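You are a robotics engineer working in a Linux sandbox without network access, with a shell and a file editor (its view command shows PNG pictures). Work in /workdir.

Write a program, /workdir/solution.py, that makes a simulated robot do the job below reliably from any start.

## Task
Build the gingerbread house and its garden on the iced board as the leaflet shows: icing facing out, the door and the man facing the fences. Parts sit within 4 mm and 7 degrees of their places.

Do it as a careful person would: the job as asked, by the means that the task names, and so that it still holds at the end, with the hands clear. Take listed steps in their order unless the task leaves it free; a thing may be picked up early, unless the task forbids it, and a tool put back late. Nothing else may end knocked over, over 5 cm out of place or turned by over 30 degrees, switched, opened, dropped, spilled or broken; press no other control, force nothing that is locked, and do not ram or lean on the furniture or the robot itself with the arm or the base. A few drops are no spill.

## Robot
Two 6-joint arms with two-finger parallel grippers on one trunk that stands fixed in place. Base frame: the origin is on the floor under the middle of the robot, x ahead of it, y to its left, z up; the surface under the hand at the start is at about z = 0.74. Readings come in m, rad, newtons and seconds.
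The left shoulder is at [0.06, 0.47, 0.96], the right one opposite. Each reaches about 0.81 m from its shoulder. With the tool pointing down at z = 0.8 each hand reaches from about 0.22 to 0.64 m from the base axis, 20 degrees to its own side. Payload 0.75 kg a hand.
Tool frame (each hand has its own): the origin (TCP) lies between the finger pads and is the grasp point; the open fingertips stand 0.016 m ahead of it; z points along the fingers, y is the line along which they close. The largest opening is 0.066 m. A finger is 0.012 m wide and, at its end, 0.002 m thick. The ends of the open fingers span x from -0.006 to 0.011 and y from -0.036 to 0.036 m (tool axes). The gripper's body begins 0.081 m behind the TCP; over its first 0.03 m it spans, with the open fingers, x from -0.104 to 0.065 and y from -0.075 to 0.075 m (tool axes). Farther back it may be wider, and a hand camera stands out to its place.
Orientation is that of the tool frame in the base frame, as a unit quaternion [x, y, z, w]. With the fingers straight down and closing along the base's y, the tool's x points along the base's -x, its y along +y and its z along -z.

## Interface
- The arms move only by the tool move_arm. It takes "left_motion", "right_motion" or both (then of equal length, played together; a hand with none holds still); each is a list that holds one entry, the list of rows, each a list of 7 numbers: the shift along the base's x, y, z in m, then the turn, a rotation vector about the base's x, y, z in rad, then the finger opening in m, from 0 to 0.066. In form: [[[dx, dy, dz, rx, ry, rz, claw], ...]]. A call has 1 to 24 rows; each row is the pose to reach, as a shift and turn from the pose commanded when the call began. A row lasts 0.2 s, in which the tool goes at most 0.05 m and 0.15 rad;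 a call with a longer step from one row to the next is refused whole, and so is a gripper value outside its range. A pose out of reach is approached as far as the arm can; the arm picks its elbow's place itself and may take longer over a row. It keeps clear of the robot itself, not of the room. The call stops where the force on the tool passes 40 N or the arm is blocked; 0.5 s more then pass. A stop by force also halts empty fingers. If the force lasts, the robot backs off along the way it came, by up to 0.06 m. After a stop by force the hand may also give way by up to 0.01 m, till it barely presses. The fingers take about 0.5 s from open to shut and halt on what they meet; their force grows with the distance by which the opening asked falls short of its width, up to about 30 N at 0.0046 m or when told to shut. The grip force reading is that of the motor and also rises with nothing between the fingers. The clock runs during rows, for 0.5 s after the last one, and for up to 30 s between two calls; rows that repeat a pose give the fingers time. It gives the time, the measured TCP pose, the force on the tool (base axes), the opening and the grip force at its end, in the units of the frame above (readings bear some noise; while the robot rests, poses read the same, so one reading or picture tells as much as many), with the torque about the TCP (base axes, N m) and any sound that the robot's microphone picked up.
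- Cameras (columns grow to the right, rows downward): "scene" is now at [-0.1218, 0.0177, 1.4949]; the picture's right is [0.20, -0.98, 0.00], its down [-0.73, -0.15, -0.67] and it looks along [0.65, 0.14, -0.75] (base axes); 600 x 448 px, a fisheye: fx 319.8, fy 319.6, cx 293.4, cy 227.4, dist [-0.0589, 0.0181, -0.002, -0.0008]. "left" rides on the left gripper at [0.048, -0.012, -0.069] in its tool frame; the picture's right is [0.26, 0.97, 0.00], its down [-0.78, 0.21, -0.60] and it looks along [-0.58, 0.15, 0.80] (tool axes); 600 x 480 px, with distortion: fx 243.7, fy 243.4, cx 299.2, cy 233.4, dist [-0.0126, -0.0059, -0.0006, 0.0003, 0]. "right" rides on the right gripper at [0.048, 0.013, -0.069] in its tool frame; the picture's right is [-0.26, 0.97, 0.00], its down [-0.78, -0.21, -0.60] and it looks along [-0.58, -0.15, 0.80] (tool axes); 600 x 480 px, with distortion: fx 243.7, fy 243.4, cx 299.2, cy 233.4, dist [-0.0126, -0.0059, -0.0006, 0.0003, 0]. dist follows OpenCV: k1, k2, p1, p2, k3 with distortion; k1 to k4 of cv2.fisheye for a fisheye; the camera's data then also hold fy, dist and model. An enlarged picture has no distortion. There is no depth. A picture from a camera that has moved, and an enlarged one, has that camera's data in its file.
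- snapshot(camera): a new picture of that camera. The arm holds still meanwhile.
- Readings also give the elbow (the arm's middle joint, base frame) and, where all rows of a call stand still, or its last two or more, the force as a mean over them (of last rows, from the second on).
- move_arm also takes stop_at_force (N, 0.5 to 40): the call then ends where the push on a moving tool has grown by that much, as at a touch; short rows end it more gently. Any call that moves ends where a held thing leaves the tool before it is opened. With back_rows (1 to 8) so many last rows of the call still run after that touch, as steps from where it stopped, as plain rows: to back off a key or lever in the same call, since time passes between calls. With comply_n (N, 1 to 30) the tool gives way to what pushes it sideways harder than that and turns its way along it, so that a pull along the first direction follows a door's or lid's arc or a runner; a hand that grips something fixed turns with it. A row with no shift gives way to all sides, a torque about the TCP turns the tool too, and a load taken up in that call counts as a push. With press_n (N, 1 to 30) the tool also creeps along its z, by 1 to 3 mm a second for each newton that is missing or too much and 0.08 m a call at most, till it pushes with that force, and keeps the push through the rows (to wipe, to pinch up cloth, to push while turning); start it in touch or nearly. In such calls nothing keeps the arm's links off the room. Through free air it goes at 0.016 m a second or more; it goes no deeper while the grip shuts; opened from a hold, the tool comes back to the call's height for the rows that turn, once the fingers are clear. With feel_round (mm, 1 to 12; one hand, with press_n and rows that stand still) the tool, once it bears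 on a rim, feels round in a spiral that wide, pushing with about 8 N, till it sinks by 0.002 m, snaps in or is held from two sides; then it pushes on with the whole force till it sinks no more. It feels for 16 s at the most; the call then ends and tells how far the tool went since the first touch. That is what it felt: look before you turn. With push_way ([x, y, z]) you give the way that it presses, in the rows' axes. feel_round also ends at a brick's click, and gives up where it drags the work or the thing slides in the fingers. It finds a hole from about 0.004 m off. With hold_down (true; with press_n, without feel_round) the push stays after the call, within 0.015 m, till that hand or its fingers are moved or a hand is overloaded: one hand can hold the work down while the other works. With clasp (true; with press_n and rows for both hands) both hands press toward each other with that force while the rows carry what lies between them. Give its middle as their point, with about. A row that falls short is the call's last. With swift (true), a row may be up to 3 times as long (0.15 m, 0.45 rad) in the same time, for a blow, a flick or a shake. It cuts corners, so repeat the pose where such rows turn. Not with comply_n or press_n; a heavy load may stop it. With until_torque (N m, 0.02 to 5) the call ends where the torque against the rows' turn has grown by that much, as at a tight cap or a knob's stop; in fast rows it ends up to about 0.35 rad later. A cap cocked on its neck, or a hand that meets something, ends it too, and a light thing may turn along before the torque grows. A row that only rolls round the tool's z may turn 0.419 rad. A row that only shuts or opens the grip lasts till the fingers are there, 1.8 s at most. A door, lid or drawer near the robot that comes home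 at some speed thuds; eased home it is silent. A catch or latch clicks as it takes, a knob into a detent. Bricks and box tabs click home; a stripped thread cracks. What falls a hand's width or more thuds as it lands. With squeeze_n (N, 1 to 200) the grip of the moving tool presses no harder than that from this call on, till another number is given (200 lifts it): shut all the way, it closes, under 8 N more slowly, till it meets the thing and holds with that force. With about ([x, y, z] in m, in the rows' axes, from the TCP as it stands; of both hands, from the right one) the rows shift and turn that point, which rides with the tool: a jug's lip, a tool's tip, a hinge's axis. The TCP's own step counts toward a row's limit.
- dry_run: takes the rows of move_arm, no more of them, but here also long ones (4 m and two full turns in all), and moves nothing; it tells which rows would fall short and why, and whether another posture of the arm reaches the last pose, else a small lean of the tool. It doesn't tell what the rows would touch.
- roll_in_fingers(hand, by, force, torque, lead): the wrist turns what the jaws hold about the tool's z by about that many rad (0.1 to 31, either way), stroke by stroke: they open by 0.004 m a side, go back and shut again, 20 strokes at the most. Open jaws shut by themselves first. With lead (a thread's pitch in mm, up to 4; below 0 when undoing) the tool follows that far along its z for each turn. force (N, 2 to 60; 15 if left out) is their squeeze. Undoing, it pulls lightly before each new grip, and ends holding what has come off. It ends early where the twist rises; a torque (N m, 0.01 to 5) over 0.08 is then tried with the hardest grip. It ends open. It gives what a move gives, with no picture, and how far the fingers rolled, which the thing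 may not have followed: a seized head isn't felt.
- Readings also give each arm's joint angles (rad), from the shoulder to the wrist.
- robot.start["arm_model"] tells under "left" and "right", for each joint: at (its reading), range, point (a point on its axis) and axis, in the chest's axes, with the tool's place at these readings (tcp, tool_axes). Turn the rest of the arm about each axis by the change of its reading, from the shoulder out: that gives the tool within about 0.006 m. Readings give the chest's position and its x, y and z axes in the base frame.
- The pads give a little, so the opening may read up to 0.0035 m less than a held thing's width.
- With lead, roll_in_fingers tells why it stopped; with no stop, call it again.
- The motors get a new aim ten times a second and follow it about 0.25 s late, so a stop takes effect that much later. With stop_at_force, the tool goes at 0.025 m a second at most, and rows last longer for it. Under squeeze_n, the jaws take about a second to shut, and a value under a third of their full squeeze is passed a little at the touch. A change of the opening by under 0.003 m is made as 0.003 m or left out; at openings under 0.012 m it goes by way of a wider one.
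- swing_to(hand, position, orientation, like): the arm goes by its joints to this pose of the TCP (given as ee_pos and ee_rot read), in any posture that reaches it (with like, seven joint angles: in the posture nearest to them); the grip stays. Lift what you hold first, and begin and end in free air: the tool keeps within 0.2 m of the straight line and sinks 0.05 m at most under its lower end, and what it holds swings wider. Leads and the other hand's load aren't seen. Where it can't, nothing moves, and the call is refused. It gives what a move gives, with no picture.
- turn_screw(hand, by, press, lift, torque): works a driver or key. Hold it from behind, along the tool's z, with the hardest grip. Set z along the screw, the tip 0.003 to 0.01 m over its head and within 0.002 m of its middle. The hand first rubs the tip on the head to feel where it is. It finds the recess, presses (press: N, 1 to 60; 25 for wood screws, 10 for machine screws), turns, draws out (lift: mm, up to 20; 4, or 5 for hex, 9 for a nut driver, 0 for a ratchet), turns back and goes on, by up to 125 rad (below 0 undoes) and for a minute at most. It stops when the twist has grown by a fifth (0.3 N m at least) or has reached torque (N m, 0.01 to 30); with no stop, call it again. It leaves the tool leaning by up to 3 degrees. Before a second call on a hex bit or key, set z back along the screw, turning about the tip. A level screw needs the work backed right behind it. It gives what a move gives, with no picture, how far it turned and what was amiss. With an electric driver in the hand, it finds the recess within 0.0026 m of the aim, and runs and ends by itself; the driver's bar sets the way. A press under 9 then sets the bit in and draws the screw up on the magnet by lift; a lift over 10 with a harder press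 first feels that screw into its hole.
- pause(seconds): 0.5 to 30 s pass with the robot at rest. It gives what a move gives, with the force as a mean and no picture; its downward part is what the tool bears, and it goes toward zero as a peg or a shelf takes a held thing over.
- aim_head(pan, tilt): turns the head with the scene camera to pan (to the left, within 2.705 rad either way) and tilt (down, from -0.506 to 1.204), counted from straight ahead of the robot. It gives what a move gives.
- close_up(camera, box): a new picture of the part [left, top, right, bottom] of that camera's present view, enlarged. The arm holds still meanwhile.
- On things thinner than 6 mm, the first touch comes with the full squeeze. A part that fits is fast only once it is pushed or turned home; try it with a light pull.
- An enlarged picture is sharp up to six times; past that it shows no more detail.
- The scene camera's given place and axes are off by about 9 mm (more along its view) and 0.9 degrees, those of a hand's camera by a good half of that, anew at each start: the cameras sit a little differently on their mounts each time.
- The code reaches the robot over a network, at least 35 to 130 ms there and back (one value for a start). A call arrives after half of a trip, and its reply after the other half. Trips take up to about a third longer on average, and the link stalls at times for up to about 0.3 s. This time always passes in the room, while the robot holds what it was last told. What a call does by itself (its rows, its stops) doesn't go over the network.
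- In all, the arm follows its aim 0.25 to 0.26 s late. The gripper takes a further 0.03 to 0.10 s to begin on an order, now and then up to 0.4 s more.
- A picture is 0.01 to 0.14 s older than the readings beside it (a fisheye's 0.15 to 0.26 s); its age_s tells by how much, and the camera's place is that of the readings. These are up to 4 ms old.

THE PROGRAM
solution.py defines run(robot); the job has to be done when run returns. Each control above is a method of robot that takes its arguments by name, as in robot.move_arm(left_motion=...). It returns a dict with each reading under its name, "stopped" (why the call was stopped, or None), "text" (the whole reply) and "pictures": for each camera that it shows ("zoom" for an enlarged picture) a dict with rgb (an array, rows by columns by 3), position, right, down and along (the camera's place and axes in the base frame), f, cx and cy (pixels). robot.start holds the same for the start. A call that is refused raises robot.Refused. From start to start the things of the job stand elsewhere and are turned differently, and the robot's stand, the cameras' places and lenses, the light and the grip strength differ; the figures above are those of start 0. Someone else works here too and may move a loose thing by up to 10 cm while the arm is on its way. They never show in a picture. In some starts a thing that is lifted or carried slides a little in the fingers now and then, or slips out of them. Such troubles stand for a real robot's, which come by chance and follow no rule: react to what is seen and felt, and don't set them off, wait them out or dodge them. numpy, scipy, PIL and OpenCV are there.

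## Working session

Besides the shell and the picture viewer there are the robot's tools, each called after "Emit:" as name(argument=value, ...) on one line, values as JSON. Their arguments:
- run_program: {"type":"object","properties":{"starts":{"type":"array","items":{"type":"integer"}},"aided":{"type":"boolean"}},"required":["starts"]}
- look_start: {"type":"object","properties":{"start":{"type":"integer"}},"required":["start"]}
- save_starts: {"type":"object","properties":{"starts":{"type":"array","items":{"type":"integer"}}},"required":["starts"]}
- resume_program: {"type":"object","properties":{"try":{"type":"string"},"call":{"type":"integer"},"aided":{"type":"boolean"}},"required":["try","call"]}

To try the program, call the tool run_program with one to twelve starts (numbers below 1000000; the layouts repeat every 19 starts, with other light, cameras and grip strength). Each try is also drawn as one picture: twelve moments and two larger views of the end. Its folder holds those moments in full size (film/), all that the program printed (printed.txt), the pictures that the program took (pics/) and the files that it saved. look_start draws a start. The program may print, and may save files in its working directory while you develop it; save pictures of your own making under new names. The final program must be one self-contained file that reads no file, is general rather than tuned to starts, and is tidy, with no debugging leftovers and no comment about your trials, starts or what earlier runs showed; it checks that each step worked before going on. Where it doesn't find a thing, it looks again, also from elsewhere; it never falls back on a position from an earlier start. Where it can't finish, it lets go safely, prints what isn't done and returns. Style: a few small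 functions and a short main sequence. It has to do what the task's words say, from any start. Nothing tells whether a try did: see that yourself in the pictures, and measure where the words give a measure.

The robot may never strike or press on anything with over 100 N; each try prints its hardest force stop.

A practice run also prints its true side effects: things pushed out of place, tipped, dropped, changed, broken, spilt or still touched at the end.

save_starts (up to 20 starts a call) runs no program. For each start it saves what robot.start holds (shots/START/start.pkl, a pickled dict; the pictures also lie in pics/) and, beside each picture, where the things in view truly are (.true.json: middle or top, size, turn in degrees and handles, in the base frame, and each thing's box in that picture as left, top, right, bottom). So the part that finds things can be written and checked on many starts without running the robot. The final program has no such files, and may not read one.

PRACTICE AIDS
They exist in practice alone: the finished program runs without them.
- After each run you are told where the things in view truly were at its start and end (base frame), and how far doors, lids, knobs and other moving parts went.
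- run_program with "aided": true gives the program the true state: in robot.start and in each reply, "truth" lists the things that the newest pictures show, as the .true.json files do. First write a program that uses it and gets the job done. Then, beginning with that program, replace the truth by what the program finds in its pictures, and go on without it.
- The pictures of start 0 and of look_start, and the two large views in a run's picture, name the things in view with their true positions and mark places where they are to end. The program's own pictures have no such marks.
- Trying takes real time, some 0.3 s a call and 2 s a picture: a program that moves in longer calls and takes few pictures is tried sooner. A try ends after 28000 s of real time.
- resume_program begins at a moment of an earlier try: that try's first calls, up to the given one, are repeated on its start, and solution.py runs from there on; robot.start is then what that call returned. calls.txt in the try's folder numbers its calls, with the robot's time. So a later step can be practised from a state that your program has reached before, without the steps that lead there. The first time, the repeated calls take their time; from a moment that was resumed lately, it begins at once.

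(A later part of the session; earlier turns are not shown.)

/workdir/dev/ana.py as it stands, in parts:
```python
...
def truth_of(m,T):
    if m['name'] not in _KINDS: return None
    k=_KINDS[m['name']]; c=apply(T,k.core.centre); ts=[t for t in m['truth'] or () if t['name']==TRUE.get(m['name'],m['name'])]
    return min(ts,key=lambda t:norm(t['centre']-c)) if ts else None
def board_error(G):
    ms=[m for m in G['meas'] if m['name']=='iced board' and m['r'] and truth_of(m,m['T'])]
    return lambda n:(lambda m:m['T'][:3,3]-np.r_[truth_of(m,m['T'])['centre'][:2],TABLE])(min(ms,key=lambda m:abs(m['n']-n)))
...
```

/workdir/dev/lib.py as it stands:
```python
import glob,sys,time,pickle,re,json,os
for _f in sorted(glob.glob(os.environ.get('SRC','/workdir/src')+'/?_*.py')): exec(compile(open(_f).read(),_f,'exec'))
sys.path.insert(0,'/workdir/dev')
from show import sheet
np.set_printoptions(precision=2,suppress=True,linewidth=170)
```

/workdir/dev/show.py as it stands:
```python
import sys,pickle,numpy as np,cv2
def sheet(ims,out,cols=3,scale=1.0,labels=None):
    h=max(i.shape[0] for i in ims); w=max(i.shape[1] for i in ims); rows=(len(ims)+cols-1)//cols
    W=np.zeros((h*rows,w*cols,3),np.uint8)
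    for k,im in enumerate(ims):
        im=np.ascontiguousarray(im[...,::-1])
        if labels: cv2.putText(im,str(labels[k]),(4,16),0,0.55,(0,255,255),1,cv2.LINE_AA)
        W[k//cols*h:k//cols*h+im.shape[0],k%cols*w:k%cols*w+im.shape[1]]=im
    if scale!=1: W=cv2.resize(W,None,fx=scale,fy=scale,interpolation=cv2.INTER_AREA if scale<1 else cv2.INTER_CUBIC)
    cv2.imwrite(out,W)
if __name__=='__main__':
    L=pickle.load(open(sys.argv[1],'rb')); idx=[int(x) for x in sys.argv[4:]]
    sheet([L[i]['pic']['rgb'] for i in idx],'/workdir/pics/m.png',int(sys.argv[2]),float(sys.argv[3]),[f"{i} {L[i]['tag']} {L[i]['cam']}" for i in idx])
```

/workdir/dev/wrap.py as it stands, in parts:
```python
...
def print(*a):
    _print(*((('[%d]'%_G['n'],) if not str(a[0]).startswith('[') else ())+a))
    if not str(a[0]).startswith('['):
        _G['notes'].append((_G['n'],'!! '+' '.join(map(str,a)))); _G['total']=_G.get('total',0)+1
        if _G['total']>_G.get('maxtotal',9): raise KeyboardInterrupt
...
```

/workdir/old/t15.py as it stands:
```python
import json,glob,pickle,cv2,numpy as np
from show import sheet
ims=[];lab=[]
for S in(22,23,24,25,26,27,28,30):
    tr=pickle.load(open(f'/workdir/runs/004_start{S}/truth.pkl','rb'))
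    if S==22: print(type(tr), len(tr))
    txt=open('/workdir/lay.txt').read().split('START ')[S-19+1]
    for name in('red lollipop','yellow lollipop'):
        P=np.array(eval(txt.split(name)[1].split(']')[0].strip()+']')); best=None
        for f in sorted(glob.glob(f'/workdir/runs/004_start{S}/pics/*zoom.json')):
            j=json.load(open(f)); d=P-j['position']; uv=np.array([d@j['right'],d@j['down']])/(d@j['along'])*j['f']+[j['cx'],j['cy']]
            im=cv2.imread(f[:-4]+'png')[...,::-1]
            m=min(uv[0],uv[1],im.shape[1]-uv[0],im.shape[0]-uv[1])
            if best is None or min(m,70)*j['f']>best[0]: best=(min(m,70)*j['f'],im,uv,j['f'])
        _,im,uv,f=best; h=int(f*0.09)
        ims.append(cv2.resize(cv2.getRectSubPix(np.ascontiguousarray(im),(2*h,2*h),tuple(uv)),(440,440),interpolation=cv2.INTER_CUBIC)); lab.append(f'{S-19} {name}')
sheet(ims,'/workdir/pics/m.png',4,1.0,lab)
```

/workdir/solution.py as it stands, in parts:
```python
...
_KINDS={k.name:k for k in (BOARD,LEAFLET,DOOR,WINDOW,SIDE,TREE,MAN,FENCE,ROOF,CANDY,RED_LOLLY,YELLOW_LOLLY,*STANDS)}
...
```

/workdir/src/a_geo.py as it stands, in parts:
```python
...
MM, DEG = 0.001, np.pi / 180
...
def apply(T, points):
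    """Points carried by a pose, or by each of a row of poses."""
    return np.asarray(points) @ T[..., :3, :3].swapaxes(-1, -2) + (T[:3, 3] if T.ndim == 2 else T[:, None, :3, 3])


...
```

View /workdir/runs/012_start39/film.png

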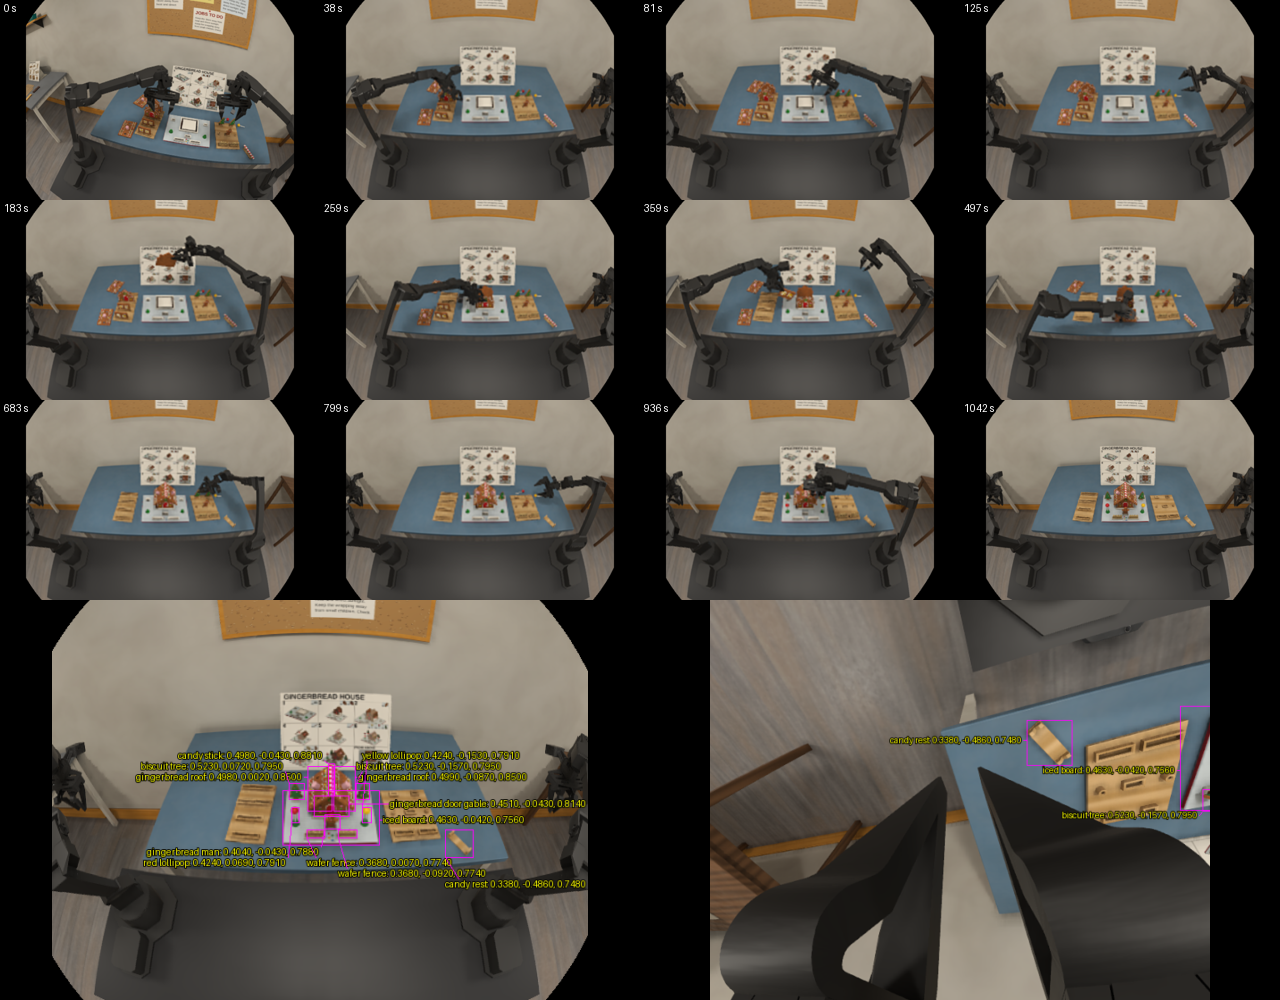

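```bash
cd /workdir; rm -rf old/src_3; cp -r src old/src_3; du -sh runs; df -h . | tail -1; timeout 100 python dev/ana.py 12:40 ls | grep '#' | tr '\n' ';' | cut -c1-700; echo; timeout 100 python dev/ana.py 12:40 tr 280 320 '' | cut -c1-190
```

```text
4.1G	runs
/dev/vda        252G  5.7G   76G   7% /
#53 pick_up left window gable;#63 hand_over left window gable;#80 put_down right window gable;#98 pick_up left door gable;#109 put_down left door gable;#131 pick_up right side wall;#142 put_down right side wall;#170 pick_up right side wall;#183 put_down right side wall;#216 pick_up right window gable;#226 put_down right window gable;#253 pick_up left roof;#263 hand_over left roof;#280 put_down right roof;#296 !! the roof doesn't go in;#296 put_down right roof;#306 !! the roof doesn't go in;#306 put_down right roof;#319 !! the roof doesn't go in;#319 put_down right roof;#332 !! the roof doesn't go in;#332 put_down right roof;#343 !! the roof doesn't go in;#343 put_down right roof;#355 !! the 

229:n280 r roof* + 0.60/250 0.67/229 d2.8,0.8 | before [ 0.4  2.2 -6.3] y12 t61 | after [-2.   2.2 -5. ] y13 t61 | true -167.0 61
230:n285 s iced boar + 0.72/168 d0.0,0.0 | before [ 0.  -0.  -0.7] y-90 t0 | after [ 0.  -0.  -0.7] y-90 t0 | true -90.0 0
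231:n285 s door gabl none 0.00/13 | before [ 0.9 -0.1 -1.7] y-90 t4 | after [ 0.9 -0.1 -1.7] y-90 t4 | true -90.0 3
232:n285 s window ga none 0.00/0 | before [-0.2 -0.1 -1.7] y90 t0 | after [-0.2 -0.1 -1.7] y90 t0 | true 90.0 0
233:n285 s roof* none 0.18/33 | before [ 6.9 -1.4  0.4] y-90 t44 | after [ 6.9 -1.4  0.4] y-90 t44 | true 90.0 45
234:n286 r iced boar + 0.78/55 d0.0,0.0 | before [-0.  -0.  -0.7] y-90 t0 | after [ 0.  -0.  -0.7] y-90 t0 | true -90.0 0
235:n286 r door gabl + 0.66/45 0.72/48 d0.2,0.2 | before [ 0.9 -0.1 -1.7] y-90 t4 | after [ 0.7 -0.  -1.6] y-90 t4 | true -90.0 3
236:n286 r window ga + 0.53/112 d0.0,0.0 | before [-0.4 -0.1 -1.7] y90 t0 | after [-0.4 -0.1 -1.6] y90 t0 | true 90.0 0
237:n286 r roof* + 0.72/245 d0.2,0.2 | before [ 5.7 -1.5 -1.4] y-90 t45 | after [ 5.5 -1.4 -1.2] y-90 t45 | true 90.0 45
238:n288 s iced boar + 0.88/103 d0.0,0.0 | before [-0.   0.  -0.6] y-90 t0 | after [ 0.  -0.  -0.7] y-90 t0 | true -90.0 0
239:n288 s door gabl none 0.00/0 | before [ 0.8 -0.  -1.7] y-90 t4 | after [ 0.8 -0.  -1.7] y-90 t4 | true -90.0 3
240:n288 s window ga none 0.00/0 | before [-0.2 -0.1 -1.6] y90 t0 | after [-0.2 -0.1 -1.6] y90 t0 | true 90.0 0
241:n288 s roof* none 1.00/27 | before [ 6.  -1.5 -0.9] y-90 t45 | after [ 6.  -1.5 -0.9] y-90 t45 | true 89.0 45
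242:n289 r iced boar none 0.00/11 | before [ 0.  -0.  -0.7] y-90 t0 | after [ 0.  -0.  -0.7] y-90 t0 | true -90.0 0
243:n289 r door gabl NO 0.51/384 0.37/377 | before [ 0.8 -0.  -1.7] y-90 t4 | after [ 0.8  0.  -1.7] y-90 t3 | true -90.0 3
244:n289 r window ga none 0.43/54 | before [-0.2 -0.1 -1.6] y90 t0 | after [-0.2 -0.1 -1.6] y90 t0 | true 90.0 0
245:n289 r roof* + 0.73/243 d0.1,0.0 | before [ 6.9 -1.7 -0.6] y-90 t45 | after [ 6.8 -1.7 -0.6] y-90 t45 | true 89.0 45
246:n293 s iced boar + 0.81/110 d0.0,0.0 | before [ 0.  -0.  -0.7] y-90 t0 | after [ 0.  -0.  -0.7] y-90 t0 | true -90.0 0
247:n293 s door gabl none 0.00/0 | before [-1.2 -1.  -1.7] y-90 t3 | after [-1.2 -1.  -1.7] y-90 t3 | true -90.0 1
248:n293 s window ga none 0.00/0 | before [-1.2 -1.1 -0.6] y90 t0 | after [-1.2 -1.1 -0.6] y90 t0 | true 90.0 1
249:n293 s roof* none 0.96/25 | before [ 6.  -1.2 -2.4] y-90 t45 | after [ 6.  -1.2 -2.4] y-90 t45 | true 90.0 43
250:n294 r iced boar none 0.00/10 | before [ 0.  -0.  -0.7] y-90 t0 | after [ 0.  -0.  -0.7] y-90 t0 | true -90.0 0
251:n294 r door gabl NO 0.49/450 | before [-1.2 -1.  -0.7] y-90 t3 | after [-1.2 -1.  -0.7] y-90 t3 | true -90.0 1
252:n294 r window ga + 0.63/49 d0.1,0.1 | before [-1.2 -1.1 -0.6] y90 t0 | after [-1.2 -1.  -0.6] y90 t0 | true 90.0 1
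253:n294 r roof* + 0.76/212 d0.3,0.4 | before [ 5.5 -1.7 -1.6] y-91 t45 | after [ 5.6 -1.9 -1.4] y-90 t44 | true 90.0 43
254:n297 s iced boar + 0.73/172 d0.0,0.0 | before [ 0.  -0.  -0.7] y-90 t0 | after [ 0.  -0.  -0.7] y-90 t0 | true -90.0 0
255:n297 s door gabl none 0.62/26 | before [-2.2  0.  -1.7] y-90 t3 | after [-2.2  0.  -1.7] y-90 t3 | true -90.0 0
256:n297 s window ga none 0.00/0 | before [-0.2 -0.  -1.6] y90 t0 | after [-0.2 -0.  -1.6] y90 t0 | true 90.0 0
257:n297 s roof* none 1.00/18 | before [ 5.6 -2.  -1. ] y-90 t45 | after [ 5.6 -2.  -1. ] y-90 t45 | true 90.0 45
258:n298 r iced boar + 0.69/71 d0.0,0.0 | before [ 0.  -0.  -0.6] y-90 t0 | after [ 0.  -0.  -0.7] y-90 t0 | true -90.0 0
259:n298 r door gabl + 0.61/40 d0.3,0.1 | before [-2.1  0.  -1.7] y-90 t3 | after [-2.5  0.  -1.6] y-90 t3 | true -90.0 0
260:n298 r window ga + 0.53/120 d0.1,0.0 | before [-0.5 -0.1 -1.6] y90 t0 | after [-0.4 -0.2 -1.6] y90 t0 | true 90.0 0
261:n298 r roof* + 0.69/233 0.72/226 d0.4,0.2 | before [ 6.3 -2.2 -1.5] y-90 t45 | after [ 6.1 -2.4 -1.7] y-90 t45 | true 90.0 45
262:n300 s iced boar + 0.89/116 d0.0,0.0 | before [-0.   0.  -0.6] y-90 t0 | after [ 0.  -0.  -0.7] y-90 t0 | true -90.0 0
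263:n300 s door gabl none 0.00/0 | before [-2.2  0.1 -1.6] y-90 t3 | after [-2.2  0.1 -1.6] y-90 t3 | true -90.0 0
264:n300 s window ga none 0.00/0 | before [-0.2 -0.1 -1.6] y90 t0 | after [-0.2 -0.1 -1.6] y90 t0 | true 90.0 0
265:n300 s roof* none 1.00/23 | before [ 6.2 -2.7 -2.3] y-90 t45 | after [ 6.2 -2.7 -2.3] y-90 t45 | true 90.0 45
266:n301 r iced boar none 0.00/10 | before [ 0.  -0.  -0.7] y-90 t0 | after [ 0.  -0.  -0.7] y-90 t0 | true -90.0 0
267:n301 r door gabl NO 0.47/450 | before [-2.2  0.1 -1.6] y-90 t3 | after [-2.2  0.1 -1.6] y-90 t3 | true -90.0 0
268:n301 r window ga + 0.58/74 0.57/64 d0.1,0.1 | before [-0.2 -0.1 -1.6] y90 t0 | after [-0.1 -0.1 -1.7] y90 t0 | true 90.0 0
269:n301 r roof* + 0.74/235 d0.1,0.2 | before [ 6.3 -2.4 -2.3] y-90 t45 | after [ 6.4 -2.3 -2.2] y-90 t45 | true 90.0 45
270:n303 s iced boar + 0.80/120 d0.0,0.0 | before [ 0.  -0.  -0.7] y-90 t0 | after [ 0.  -0.  -0.7] y-90 t0 | true -90.0 0
271:n303 s door gabl none 0.00/0 | before [-3.2 -0.9 -1.6] y-90 t3 | after [-3.2 -0.9 -1.6] y-90 t3 | true -90.0 1
272:n303 s window ga none 0.00/0 | before [-1.1 -0.1 -1.6] y90 t0 | after [-1.1 -0.1 -1.6] y90 t0 | true 90.0 1
273:n303 s roof* none 1.00/19 | before [ 6.6 -1.9 -2.2] y-91 t45 | after [ 6.6 -1.9 -2.2] y-91 t45 | true 89.0 44
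274:n304 r iced boar none 0.00/10 | before [ 0.  -0.  -0.7] y-90 t0 | after [ 0.  -0.  -0.7] y-90 t0 | true -90.0 0
275:n304 r door gabl NO 0.44/444 | before [-3.2 -0.9 -0.6] y-90 t3 | after [-3.2 -0.9 -0.6] y-90 t3 | true -90.0 1
276:n304 r window ga + 0.63/53 d0.1,0.1 | before [-1.1 -1.1 -1.6] y90 t0 | after [-1.1 -1.1 -1.6] y90 t0 | true 90.0 1
277:n304 r roof* + 0.72/221 d0.2,0.3 | before [ 6.4 -2.  -2.3] y-91 t45 | after [ 6.5 -2.1 -2.2] y-91 t45 | true 89.0 44
278:n308 s iced boar + 0.70/172 d0.0,0.0 | before [ 0.  -0.  -0.7] y-90 t0 | after [ 0.  -0.  -0.7] y-90 t0 | true -90.0 0
279:n308 s door gabl + 0.72/39 d0.1,0.4 | before [-2.2  0.1 -1.6] y-90 t3 | after [-2.1  0.1 -1.5] y-90 t4 | true -90.0 0
280:n308 s window ga none 0.00/0 | before [-0.1 -0.1 -1.6] y90 t0 | after [-0.1 -0.1 -1.6] y90 t0 | true 90.0 0
281:n308 s roof* none 0.00/11 | before [ 6.7 -2.1 -1. ] y-90 t45 | after [ 6.7 -2.1 -1. ] y-90 t45 | true 89.0 45
282:n309 r iced boar + 0.74/65 d0.0,0.0 | before [ 0.  -0.  -0.6] y-90 t0 | after [ 0.  -0.  -0.7] y-90 t0 | true -90.0 0
283:n309 r door gabl + 0.70/52 d0.2,0.1 | before [-2.1  0.1 -1.5] y-90 t4 | after [-2.3  0.1 -1.4] y-90 t4 | true -90.0 0
284:n309 r window ga + 0.50/124 d0.1,0.0 | before [-0.2 -0.2 -1.7] y90 t0 | after [-0.2 -0.2 -1.7] y90 t0 | true 90.0 0
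285:n309 r roof* + 0.72/224 0.68/239 d0.2,0.3 | before [ 6.5 -2.3 -1.5] y-90 t45 | after [ 6.5 -2.2 -1.8] y-90 t45 | true 89.0 45
286:n311 s iced boar + 0.87/121 d0.0,0.0 | before [-0.   0.  -0.6] y-90 t0 | after [ 0.  -0.  -0.7] y-90 t0 | true -90.0 0
287:n311 s door gabl none 0.00/0 | before [-2.2  0.2 -1.4] y-90 t4 | after [-2.2  0.2 -1.4] y-90 t4 | true -90.0 0
288:n311 s window ga none 0.00/0 | before [-0.1 -0.2 -1.7] y90 t0 | after [-0.1 -0.2 -1.7] y90 t0 | true 90.0 0
289:n311 s roof* none 0.95/20 | before [ 6.1 -2.6 -1.9] y-91 t45 | after [ 6.1 -2.6 -1.9] y-91 t45 | true 89.0 45
290:n312 r iced boar none 0.00/13 | before [ 0.  -0.  -0.7] y-90 t0 | after [ 0.  -0.  -0.7] y-90 t0 | true -90.0 0
291:n312 r door gabl NO 0.45/450 | before [-2.2  0.2 -1.4] y-90 t4 | after [-2.2  0.2 -1.4] y-90 t4 | true -90.0 0
292:n312 r window ga + 0.54/62 d0.0,0.0 | before [-0.1 -0.2 -1.7] y90 t0 | after [-0.1 -0.2 -1.7] y90 t0 | true 90.0 0
293:n312 r roof* + 0.70/252 d0.3,0.1 | before [ 6.1 -2.5 -2. ] y-91 t45 | after [ 5.9 -2.5 -2.1] y-91 t45 | true 89.0 45
294:n316 s iced boar + 0.84/107 d0.0,0.0 | before [ 0.  -0.  -0.7] y-90 t0 | after [ 0.  -0.  -0.7] y-90 t0 | true -90.0 0
295:n316 s door gabl none 0.00/0 | before [-3.1 -0.8 -0.4] y-90 t4 | after [-3.1 -0.8 -0.4] y-90 t4 | true -90.0 0
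296:n316 s window ga none 0.00/0 | before [-1.1 -0.2 -0.7] y90 t0 | after [-1.1 -0.2 -0.7] y90 t0 | true 90.0 1
297:n316 s roof* none 0.96/23 | before [ 6.  -1.9 -3.5] y-90 t45 | after [ 6.  -1.9 -3.5] y-90 t45 | true 89.0 43
298:n317 r iced boar none 0.00/12 | before [ 0.  -0.  -0.7] y-90 t0 | after [ 0.  -0.  -0.7] y-90 t0 | true -90.0 0
299:n317 r door gabl + 0.54/450 0.60/450 d4.1,3.4 | before [-3.1 -0.8 -0.4] y-90 t4 | after [ 0.3  0.3 -2.4] y-89 t1 | true -90.0 1
300:n317 r window ga + 0.67/47 d0.0,0.0 | before [-1.1 -1.2 -0.7] y90 t0 | after [-1.  -1.2 -0.7] y90 t0 | true 90.0 1
301:n317 r roof* + 0.70/226 d0.4,0.4 | before [ 5.7 -2.1 -2.1] y-91 t45 | after [ 6.  -2.3 -1.9] y-91 t44 | true 89.0 43
```

```bash
cd /workdir; cat >> dev/ana.py <<'EOF'
if __name__=='__main__' and cmd=='tr2':
    be=board_error(G); lo,hi=int(sys.argv[3]),int(sys.argv[4]); items=[]
    for n,ms in itertools.groupby(enumerate(G['meas']),key=lambda x:x[1]['n']):
        ms=list(ms); i,m=ms[-1]
        if lo<=n<=hi:
            s='%d:n%d %s '%(i,n,m['cam'][0])+' '.join('%s%s%s%.1f/%d'%(x['name'][:2],'*'*x['held'],{True:'+',False:'NO',None:'_'}[x['r']],*x['fits'][-1][:2]) for _,x in ms)
            if t:=truth_of(m,m['T']):
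                T=m['T']; e=(apply(T,_KINDS[m['name']].core.centre)-t['centre']-be(n))/MM
                s+=' e(%.1f %.1f %.1f) y%.0f/%.0f t%.0f/%.0f'%(*e,np.degrees(np.arctan2(T[1,0],T[0,0])),t['yaw'],np.degrees(np.arccos(T[2,2].clip(-1,1))),t['tilt'])
            items.append((n,0,s))
    items+=[(n,1,'#%d %s'%(n,t)) for n,t in G['notes'] if lo<=n<=hi]
    print('\n'.join(t for _,_,t in sorted(items)))
EOF
timeout 100 python dev/ana.py 12:40 tr2 250 290; timeout 100 python dev/ana.py 12:40 see 3 0.85 228 229 233b 237 243b 245
```

```text
216:n250 s ro+0.9/450 e(0.5 0.4 -1.6) y-54/126 t0/0
217:n253 l ro+0.9/450 e(0.5 2.4 -1.2) y-54/126 t1/0
#253 pick_up left roof
218:n255 l ro+0.9/418 e(0.7 2.0 -1.4) y-54/126 t1/0
219:n257 l ro+0.9/450 e(0.5 2.4 -1.3) y-54/126 t1/0
220:n262 s ro*NO0.5/260 e(0.5 2.0 1.3) y-54/126 t1/0
221:n263 l ro*+0.6/446 e(2.5 2.5 -1.4) y-55/126 t1/0
#263 hand_over left roof
222:n265 s ro*NO0.4/366 e(0.7 5.5 0.1) y12/-167 t66/61
223:n266 l ro*+0.7/343 e(-0.1 1.1 -3.7) y13/-167 t61/61
225:n270 r fi+0.9/48 ro*+0.8/413 e(0.7 0.6 -5.4) y12/-167 t61/61
227:n272 r fi+0.9/108 ro*+0.8/387 e(1.4 0.3 -5.0) y12/-167 t61/61
228:n279 s ro*NO0.5/175 e(0.4 2.2 -6.3) y12/-167 t61/61
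229:n280 r ro*+0.7/229 e(-2.0 2.2 -5.0) y13/-167 t61/61
#280 put_down right roof
233:n285 s ic+0.7/168 do_0.0/13 wi_0.0/0 ro*_0.2/33 e(6.9 -1.4 0.4) y-90/90 t44/45
237:n286 r ic+0.8/55 do+0.7/48 wi+0.5/112 ro*+0.7/245 e(5.5 -1.4 -1.2) y-90/90 t45/45
241:n288 s ic+0.9/103 do_0.0/0 wi_0.0/0 ro*_1.0/27 e(6.0 -1.5 -0.9) y-90/89 t45/45
245:n289 r ic_0.0/11 doNO0.4/377 wi_0.4/54 ro*+0.7/243 e(6.8 -1.7 -0.6) y-90/89 t45/45
```

View /workdir/pics/m.png

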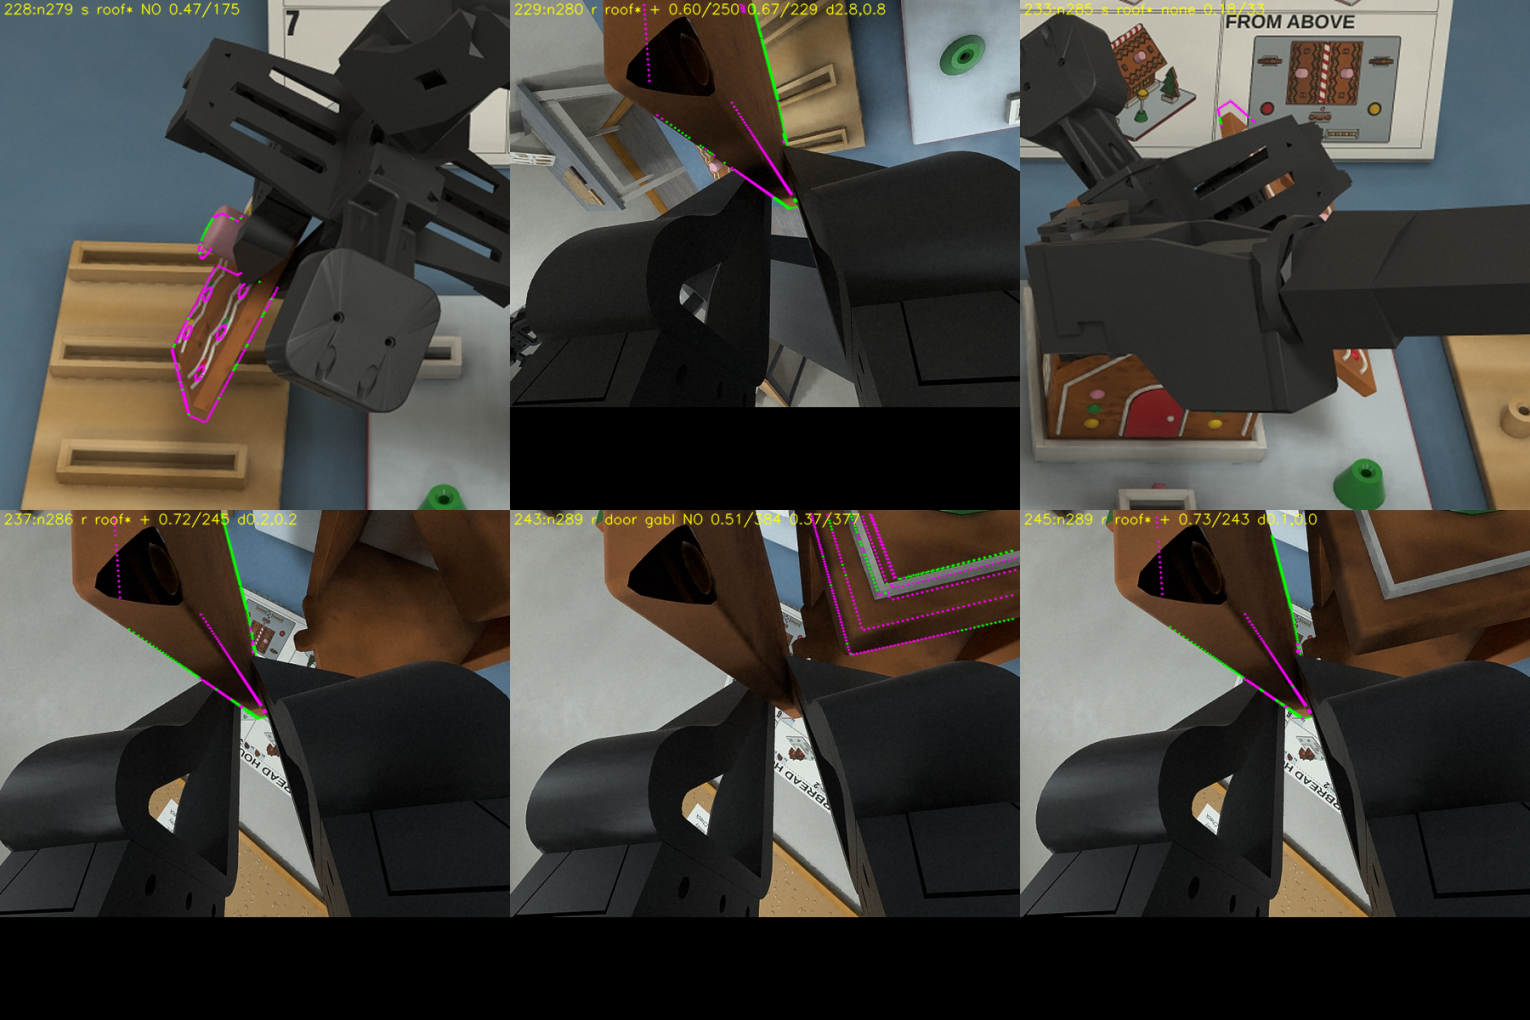

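```bash
cd /workdir; echo 47; timeout 100 python dev/ana.py 12:47 tr2 50 90; echo 36; timeout 100 python dev/ana.py 12:36 tr2 72 106;  timeout 100 python dev/ana.py 12:36 tr2 150 168
```

```text
47
#51 pick_up left window gable
27:n53 l wa+0.7/450 wi+0.8/450 e(-2.5 2.6 -1.0) y-99/-100 t0/0
29:n55 l wa+0.7/450 wi+0.8/450 e(-2.7 2.6 -1.0) y-99/-100 t0/0
30:n60 s wi*+0.9/450 e(-1.6 2.3 -2.2) y-101/-100 t1/0
31:n61 l wi*+0.8/450 e(-1.1 3.0 -4.2) y-100/-100 t1/0
#61 hand_over left window gable
32:n64 s wi*+0.7/450 e(3.4 -0.8 -3.4) y-99/-100 t36/37
33:n65 l wi*+0.8/450 e(3.4 -0.7 -3.5) y-99/-100 t37/38
35:n67 r fi_1.0/28 wi*+0.8/214 e(2.3 -0.0 -4.5) y-100/-100 t37/37
37:n69 r fi+0.7/45 wi*+0.7/156 e(-5.9 5.1 102.5) y-93/-93 t28/1
#70 !! the right arm stopped: stopped in row 1 (left hand): the held thing left the tool; the commanded pose is now the measured one
#74 hand_over left window gable
#75 !! the window gable has left the hand
38:n88 l wi_0.8/18 e(426.9 187.9 -57.0) y66/-87 t90/0
39:n89 l wi+0.5/59 e(163.6 208.0 -35.3) y172/-87 t95/0
#89 !! no grip gets the window gable to its place
36
37:n73 r fi_0.0/14 wi*+0.8/220 e(0.3 -1.9 0.2) y68/69 t30/30
38:n80 s wi*+0.8/205 e(0.3 -0.5 -1.1) y68/68 t30/30
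39:n81 r wi*+0.7/228 e(0.3 -0.4 -1.1) y68/68 t30/30
#81 put_down right window gable
41:n83 s ic+0.9/450 wi*+0.9/200 e(0.5 -0.4 -1.0) y90/91 t0/1
43:n84 r ic+0.9/215 wi*+0.5/166 e(-0.9 -1.1 -0.4) y90/91 t0/1
45:n86 s ic+0.9/450 wi*+0.9/196 e(-1.7 0.1 -0.6) y90/91 t3/1
47:n87 r ic+0.9/407 wi*NO0.4/156 e(-2.1 0.1 -2.5) y90/91 t2/1
49:n90 s ic+0.9/450 wi*+0.9/193 e(-1.2 0.2 -1.5) y90/91 t1/1
51:n91 r ic+0.9/361 wi*+0.5/181 e(-1.8 0.2 -0.9) y90/90 t1/1
#93 !! the window gable doesn't go in
#93 put_down right window gable
53:n95 s ic+0.9/450 wi*+1.0/202 e(-0.9 -0.3 -0.5) y91/91 t3/1
55:n96 r ic+0.9/206 wi*+0.6/168 e(-0.8 -0.3 -0.6) y90/91 t3/1
57:n98 s ic+0.9/450 wi*+1.0/195 e(-2.0 -1.8 -0.4) y90/90 t3/1
59:n99 r ic+0.8/417 wi*+0.6/184 e(-1.5 -1.9 -1.3) y90/91 t2/1
61:n102 s ic+0.9/450 wi*+0.9/198 e(-1.6 -0.7 -2.1) y90/90 t1/1
63:n103 r ic+0.9/382 wi*+0.6/167 e(-1.2 -0.6 -2.3) y90/90 t0/1
#105 !! the window gable doesn't go in
#105 put_down right window gable
#151 !! the window gable doesn't go in
#151 put_down right window gable
113:n153 s ic+0.9/450 wi*+1.0/200 e(-0.8 -0.5 -0.6) y91/91 t0/1
115:n154 r ic+0.9/214 wi*+0.6/184 e(-0.8 -0.5 -0.6) y90/91 t0/1
117:n156 s ic+0.9/450 wi*+0.8/195 e(-0.6 -0.4 -1.0) y90/91 t0/1
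119:n157 r ic+0.9/356 wi*+0.5/150 e(-0.6 -0.3 -0.1) y90/91 t0/1
121:n160 s ic+0.9/450 wi*+0.8/164 e(-0.9 -0.3 -0.6) y90/91 t0/0
123:n161 r ic+0.9/415 wi*NO0.5/130 e(-1.0 -0.4 -0.7) y90/91 t0/0
125:n163 s ic+0.9/450 wi*+0.9/159 e(-1.2 -0.2 -0.7) y90/91 t0/1
127:n164 r ic+0.9/447 wi*+0.7/171 e(-1.0 -0.3 -0.9) y90/91 t0/1
129:n168 r ic+0.9/411 wi+0.6/225 e(-0.4 -1.0 -1.1) y90/91 t1/0
#168 pick_up left door gable
```

```bash
cd /workdir; cat dev/t23.py; cat dev/t15.py
```

```text
__name__="x"; exec(open("/workdir/dev/ana.py").read())
G=load(sys.argv[1]); lo,hi=int(sys.argv[2]),int(sys.argv[3]); name=sys.argv[4]; side=sys.argv[5]
for n,f,kw,o in G['calls']:
    if lo<=n<=hi:
        if 'time' in o: print(n,np.array(o[side+'_ee_pos'])*1000,'F',o[side+'_wrist_force'],'gap %.1f'%(o[side+'_finger_gap']*1000),o[side+'_gripper_force'],'rows',len(kw.get(side+'_motion',[[]])[0]),(np.array(kw.get(side+'_motion',[[[0]*3]])[0][-1][:3])*1000).round(1))
        else:
            for m in G['meas']:
                if m['n']==n and name in m['name']:
                    t=truth_of(m,m['T']); print('   ',n,m['cam'],'true',t['centre'],t['yaw'],t['tilt'],'belief',apply(m['T'],_KINDS[m['name']].core.centre).round(4)*1000,'board',m['board'][:3,3]*1000)
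__name__="x"; exec(open("/workdir/dev/ana.py").read())
G=load(sys.argv[1]); n0,n1=int(sys.argv[2]),int(sys.argv[3])
ck=max(n for n in G['cks'] if n<=n0); R=Replay(G,ck); w=_loads(G['cks'][ck][1],R); print(ck,G['cks'][ck][0])
_drive=Arm.drive
def drive(s,path,pause,touching=False):
    q0,T0,a0=s.q.copy(),s.hand.T.copy(),s.aim.copy(); T=s.true_chain(np.array(path[-1]))[-1]@s.hand.local
    _drive(s,path,pause,touching)
    if R.n>=n0: print(R.n,s.name[0],'plan',((path[-1]-q0)/DEG).round(2),'way',s.way.astype(int),'err',((s.q-path[-1])/DEG).round(2),'mm',(step_between(T0,T)[:3]/MM).round(1),(step_between(T,s.hand.T)[:3]/MM).round(1),'lag0',((a0-s.rest(q0)[0])/DEG).round(1))
    if R.n>=n1: raise SystemExit
Arm.drive=drive
kind=_KINDS[G['cks'][ck][0][5:]]; P=[p for p in itertools.chain(*STEPS) if p.kind is kind]
place=P[int(sys.argv[4]) if len(sys.argv)>4 else 0]; part=next((a.load for a in w.arms if a.load),None)
step,*a=plan(w,part,place); step(w,*a)
```

```bash
cd /workdir; timeout 100 python dev/t23.py 12:36 82 130 window right | grep -v 'right true' | cut -c1-150 | head -50; echo; timeout 100 python dev/ana.py 12:44 tr2 222 262
```

```text
82 [545.9  -6.  882.5] F [-4.5, -3.1, 0.3] gap 6.5 7.0 rows 9 [142.5   6.3 -78.4]
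    83 scene true [0.543, 0.026, 0.855] 91.0 1 belief [543.5  26.8 854. ] board [462.9   29.86 739.98]
85 [546.2  -2.6 857.6] F [-5.7, -3.2, 1.2] gap 6.5 7.5 rows 7 [  0.3   4.6 -25.6]
    86 scene true [0.543, 0.029, 0.83] 91.0 1 belief [542.1  31.  829.4] board [462.78  29.83 739.97]
88 [546.4  -2.6 857.7] F [6.9, 3.9, 0.3] gap 6.5 7.6 rows 4 [-0.3 -0.7 18.2]
89 [547.1  -2.5 851.9] F [-1.1, -0.8, 3.4] gap 6.6 6.4 rows 6 [ -0.2  -3.8 -32.9]
    90 scene true [0.545, 0.029, 0.825] 91.0 1 belief [544.4  31.  823.4] board [462.57  29.72 739.98]
92 [545.9  -4.2 855.3] F [2.5, 2.0, -0.4] gap 6.6 6.5 rows 4 [ 1.5  0.9 30.7]
93 [547.3  -3.7 881.6] F [2.8, 1.5, 0.2] gap 6.6 6.0 rows 8 [ 1.1  0.7 30.3]
94 [546.9  -3.6 881.9] F [5.7, 3.5, 0.1] gap 6.6 6.1 rows 2 [-3.2  1.6 -4.1]
    95 scene true [0.545, 0.028, 0.855] 91.0 1 belief [544.6  29.5 854.5] board [462.5   29.78 739.97]
97 [545.7  -2.5 857.6] F [-4.8, -2.8, -0.3] gap 6.6 6.7 rows 7 [  2.3  -1.2 -41.7]
    98 scene true [0.543, 0.03, 0.83] 90.0 1 belief [541.4  29.9 829.6] board [462.41  29.74 739.97]
100 [546.7  -2.5 857.6] F [6.4, 2.9, -1.0] gap 6.6 7.0 rows 3 [ 1.2  0.2 18.1]
101 [548.   -1.9 852.6] F [-5.9, -4.3, 3.0] gap 6.6 7.2 rows 6 [  0.4  -0.  -27.9]
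    102 scene true [0.546, 0.03, 0.826] 90.0 1 belief [544.8  31.  823.9] board [462.22  29.58 739.98]
104 [545.9  -2.9 858.5] F [5.8, 4.1, 0.0] gap 6.6 6.6 rows 4 [-1.6 -1.1 27. ]
105 [546.7  -2.4 884.8] F [3.5, 1.9, -0.3] gap 6.6 6.9 rows 8 [ 1.   0.7 30.3]
106 [546.5  -3.1 883.7] F [5.8, 3.4, -0.2] gap 6.6 6.8 rows 2 [-1.1 -1.3 -5.4]
    107 scene true [0.544, 0.028, 0.856] 91.0 0 belief [543.7  30.  856.1] board [462.11  29.45 739.98]
109 [546.3  -2.7 858.3] F [-4.8, -2.7, 1.1] gap 6.6 6.6 rows 7 [  1.1   0.6 -42.1]
    110 scene true [0.544, 0.029, 0.831] 91.0 1 belief [542.1  30.  829. ] board [462.14  29.43 739.98]
112 [547.9  -1.6 859.3] F [0.1, 0.2, 0.3] gap 6.6 6.8 rows 6 [-2.4 -0.3 -4.2]
113 [546.5  -2.2 856.5] F [0.6, 0.9, -0.1] gap 6.6 6.3 rows 3 [-0.3 -0.3 -0.6]
114 [546.6  -1.8 848.9] F [-4.4, -2.2, 0.8] gap 6.6 6.6 rows 6 [ 2.3  1.2 -6.3]
    115 scene true [0.543, 0.032, 0.824] 92.0 5 belief [541.8  33.4 823.4] board [462.01  29.31 739.98]
117 [546.6  -5.4 855.8] F [2.8, 1.9, -0.4] gap 6.6 6.4 rows 6 [-2.1  0.7 28. ]
118 [546.5  -3.5 883.7] F [3.1, 0.9, 0.5] gap 6.6 6.9 rows 8 [ 0.   0.7 30.3]
119 [546.5  -2.9 884.4] F [5.8, 3.5, -0.3] gap 6.6 6.8 rows 2 [-1.  -0.6 -4. ]
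    120 scene true [0.544, 0.029, 0.857] 91.0 1 belief [543.7  29.9 856.3] board [461.93  29.26 739.98]
122 [546.7  -2.4 859.5] F [-4.7, -3.0, 0.6] gap 6.6 6.7 rows 7 [  1.4   0.9 -42.8]
    123 scene true [0.544, 0.029, 0.832] 90.0 1 belief [543.1  29.9 831.9] board [461.83  29.23 739.98]
125 [548.1  -2.1 852.6] F [-6.0, -4.4, 3.5] gap 6.6 6.3 rows 7 [  0.2   0.3 -11.1]
    126 scene true [0.545, 0.03, 0.826] 90.0 1 belief [544.6  30.5 824.3] board [461.81  29.24 739.98]
128 [546.9  -3.3 856.6] F [7.0, 4.3, 0.4] gap 6.6 6.1 rows 4 [-0.2 -1.  27.2]
129 [546.5  -2.6 881.1] F [0.7, -1.1, -0.2] gap 6.6 6.7 rows 8 [ 0.   0.8 30.4]
130 [546.3  -3.  882.2] F [6.3, 4.0, 0.1] gap 6.6 6.6 rows 2 [ 1.1 -2.8 -4. ]

190:n222 s do+0.9/450 e(0.3 -0.6 -0.9) y-90/-90 t1/0
191:n223 s wi+1.0/153 e(-0.7 -0.4 -1.3) y90/90 t0/0
192:n224 s ro+0.9/450 e(0.3 0.3 -1.7) y86/-93 t0/0
193:n227 l ro+0.9/450 e(-0.6 -0.3 -0.2) y87/-93 t0/0
#227 pick_up left roof
194:n229 l ro+0.9/450 e(-0.2 -0.0 -0.2) y87/-93 t1/0
195:n231 l ro+0.9/450 e(-0.4 -0.1 -0.2) y87/-93 t1/0
196:n236 s ro*+0.6/450 e(-0.4 0.0 -0.9) y87/-93 t2/0
197:n237 l ro*+0.7/450 e(-0.5 -0.2 -0.8) y87/-94 t1/0
#237 put_down left roof
#238 !! the left arm stopped: stopped in row 7 (left hand): the held thing left the tool; the commanded pose is now the measured one
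198:n242 s ro+0.7/450 e(3.3 2.7 -5.4) y98/-81 t6/6
199:n245 l ro+0.8/450 e(-0.2 1.3 -1.1) y-81/-81 t5/6
#245 pick_up left roof
200:n247 l ro+0.8/450 e(0.0 0.6 -0.2) y-81/-81 t6/6
201:n249 l ro+0.7/450 e(-0.1 0.5 0.1) y-81/-81 t6/6
202:n254 s ro*+0.6/450 e(-0.3 0.2 -0.9) y-81/-81 t6/6
203:n255 l ro*+0.8/372 e(-0.3 0.2 -1.1) y-81/-81 t6/6
#255 put_down left roof
205:n258 s ic+0.8/236 ro*+0.6/450 e(1.0 1.2 -2.6) y-0/0 t1/1
207:n259 l ic+0.9/63 ro*+0.7/390 e(0.7 0.3 -2.8) y-0/0 t1/1
209:n261 s ic+0.8/195 ro*+0.6/450 e(1.2 0.7 -2.4) y-0/0 t0/1
211:n262 l ic+0.9/99 ro*+0.7/363 e(0.6 0.6 -2.3) y-0/0 t1/1
```

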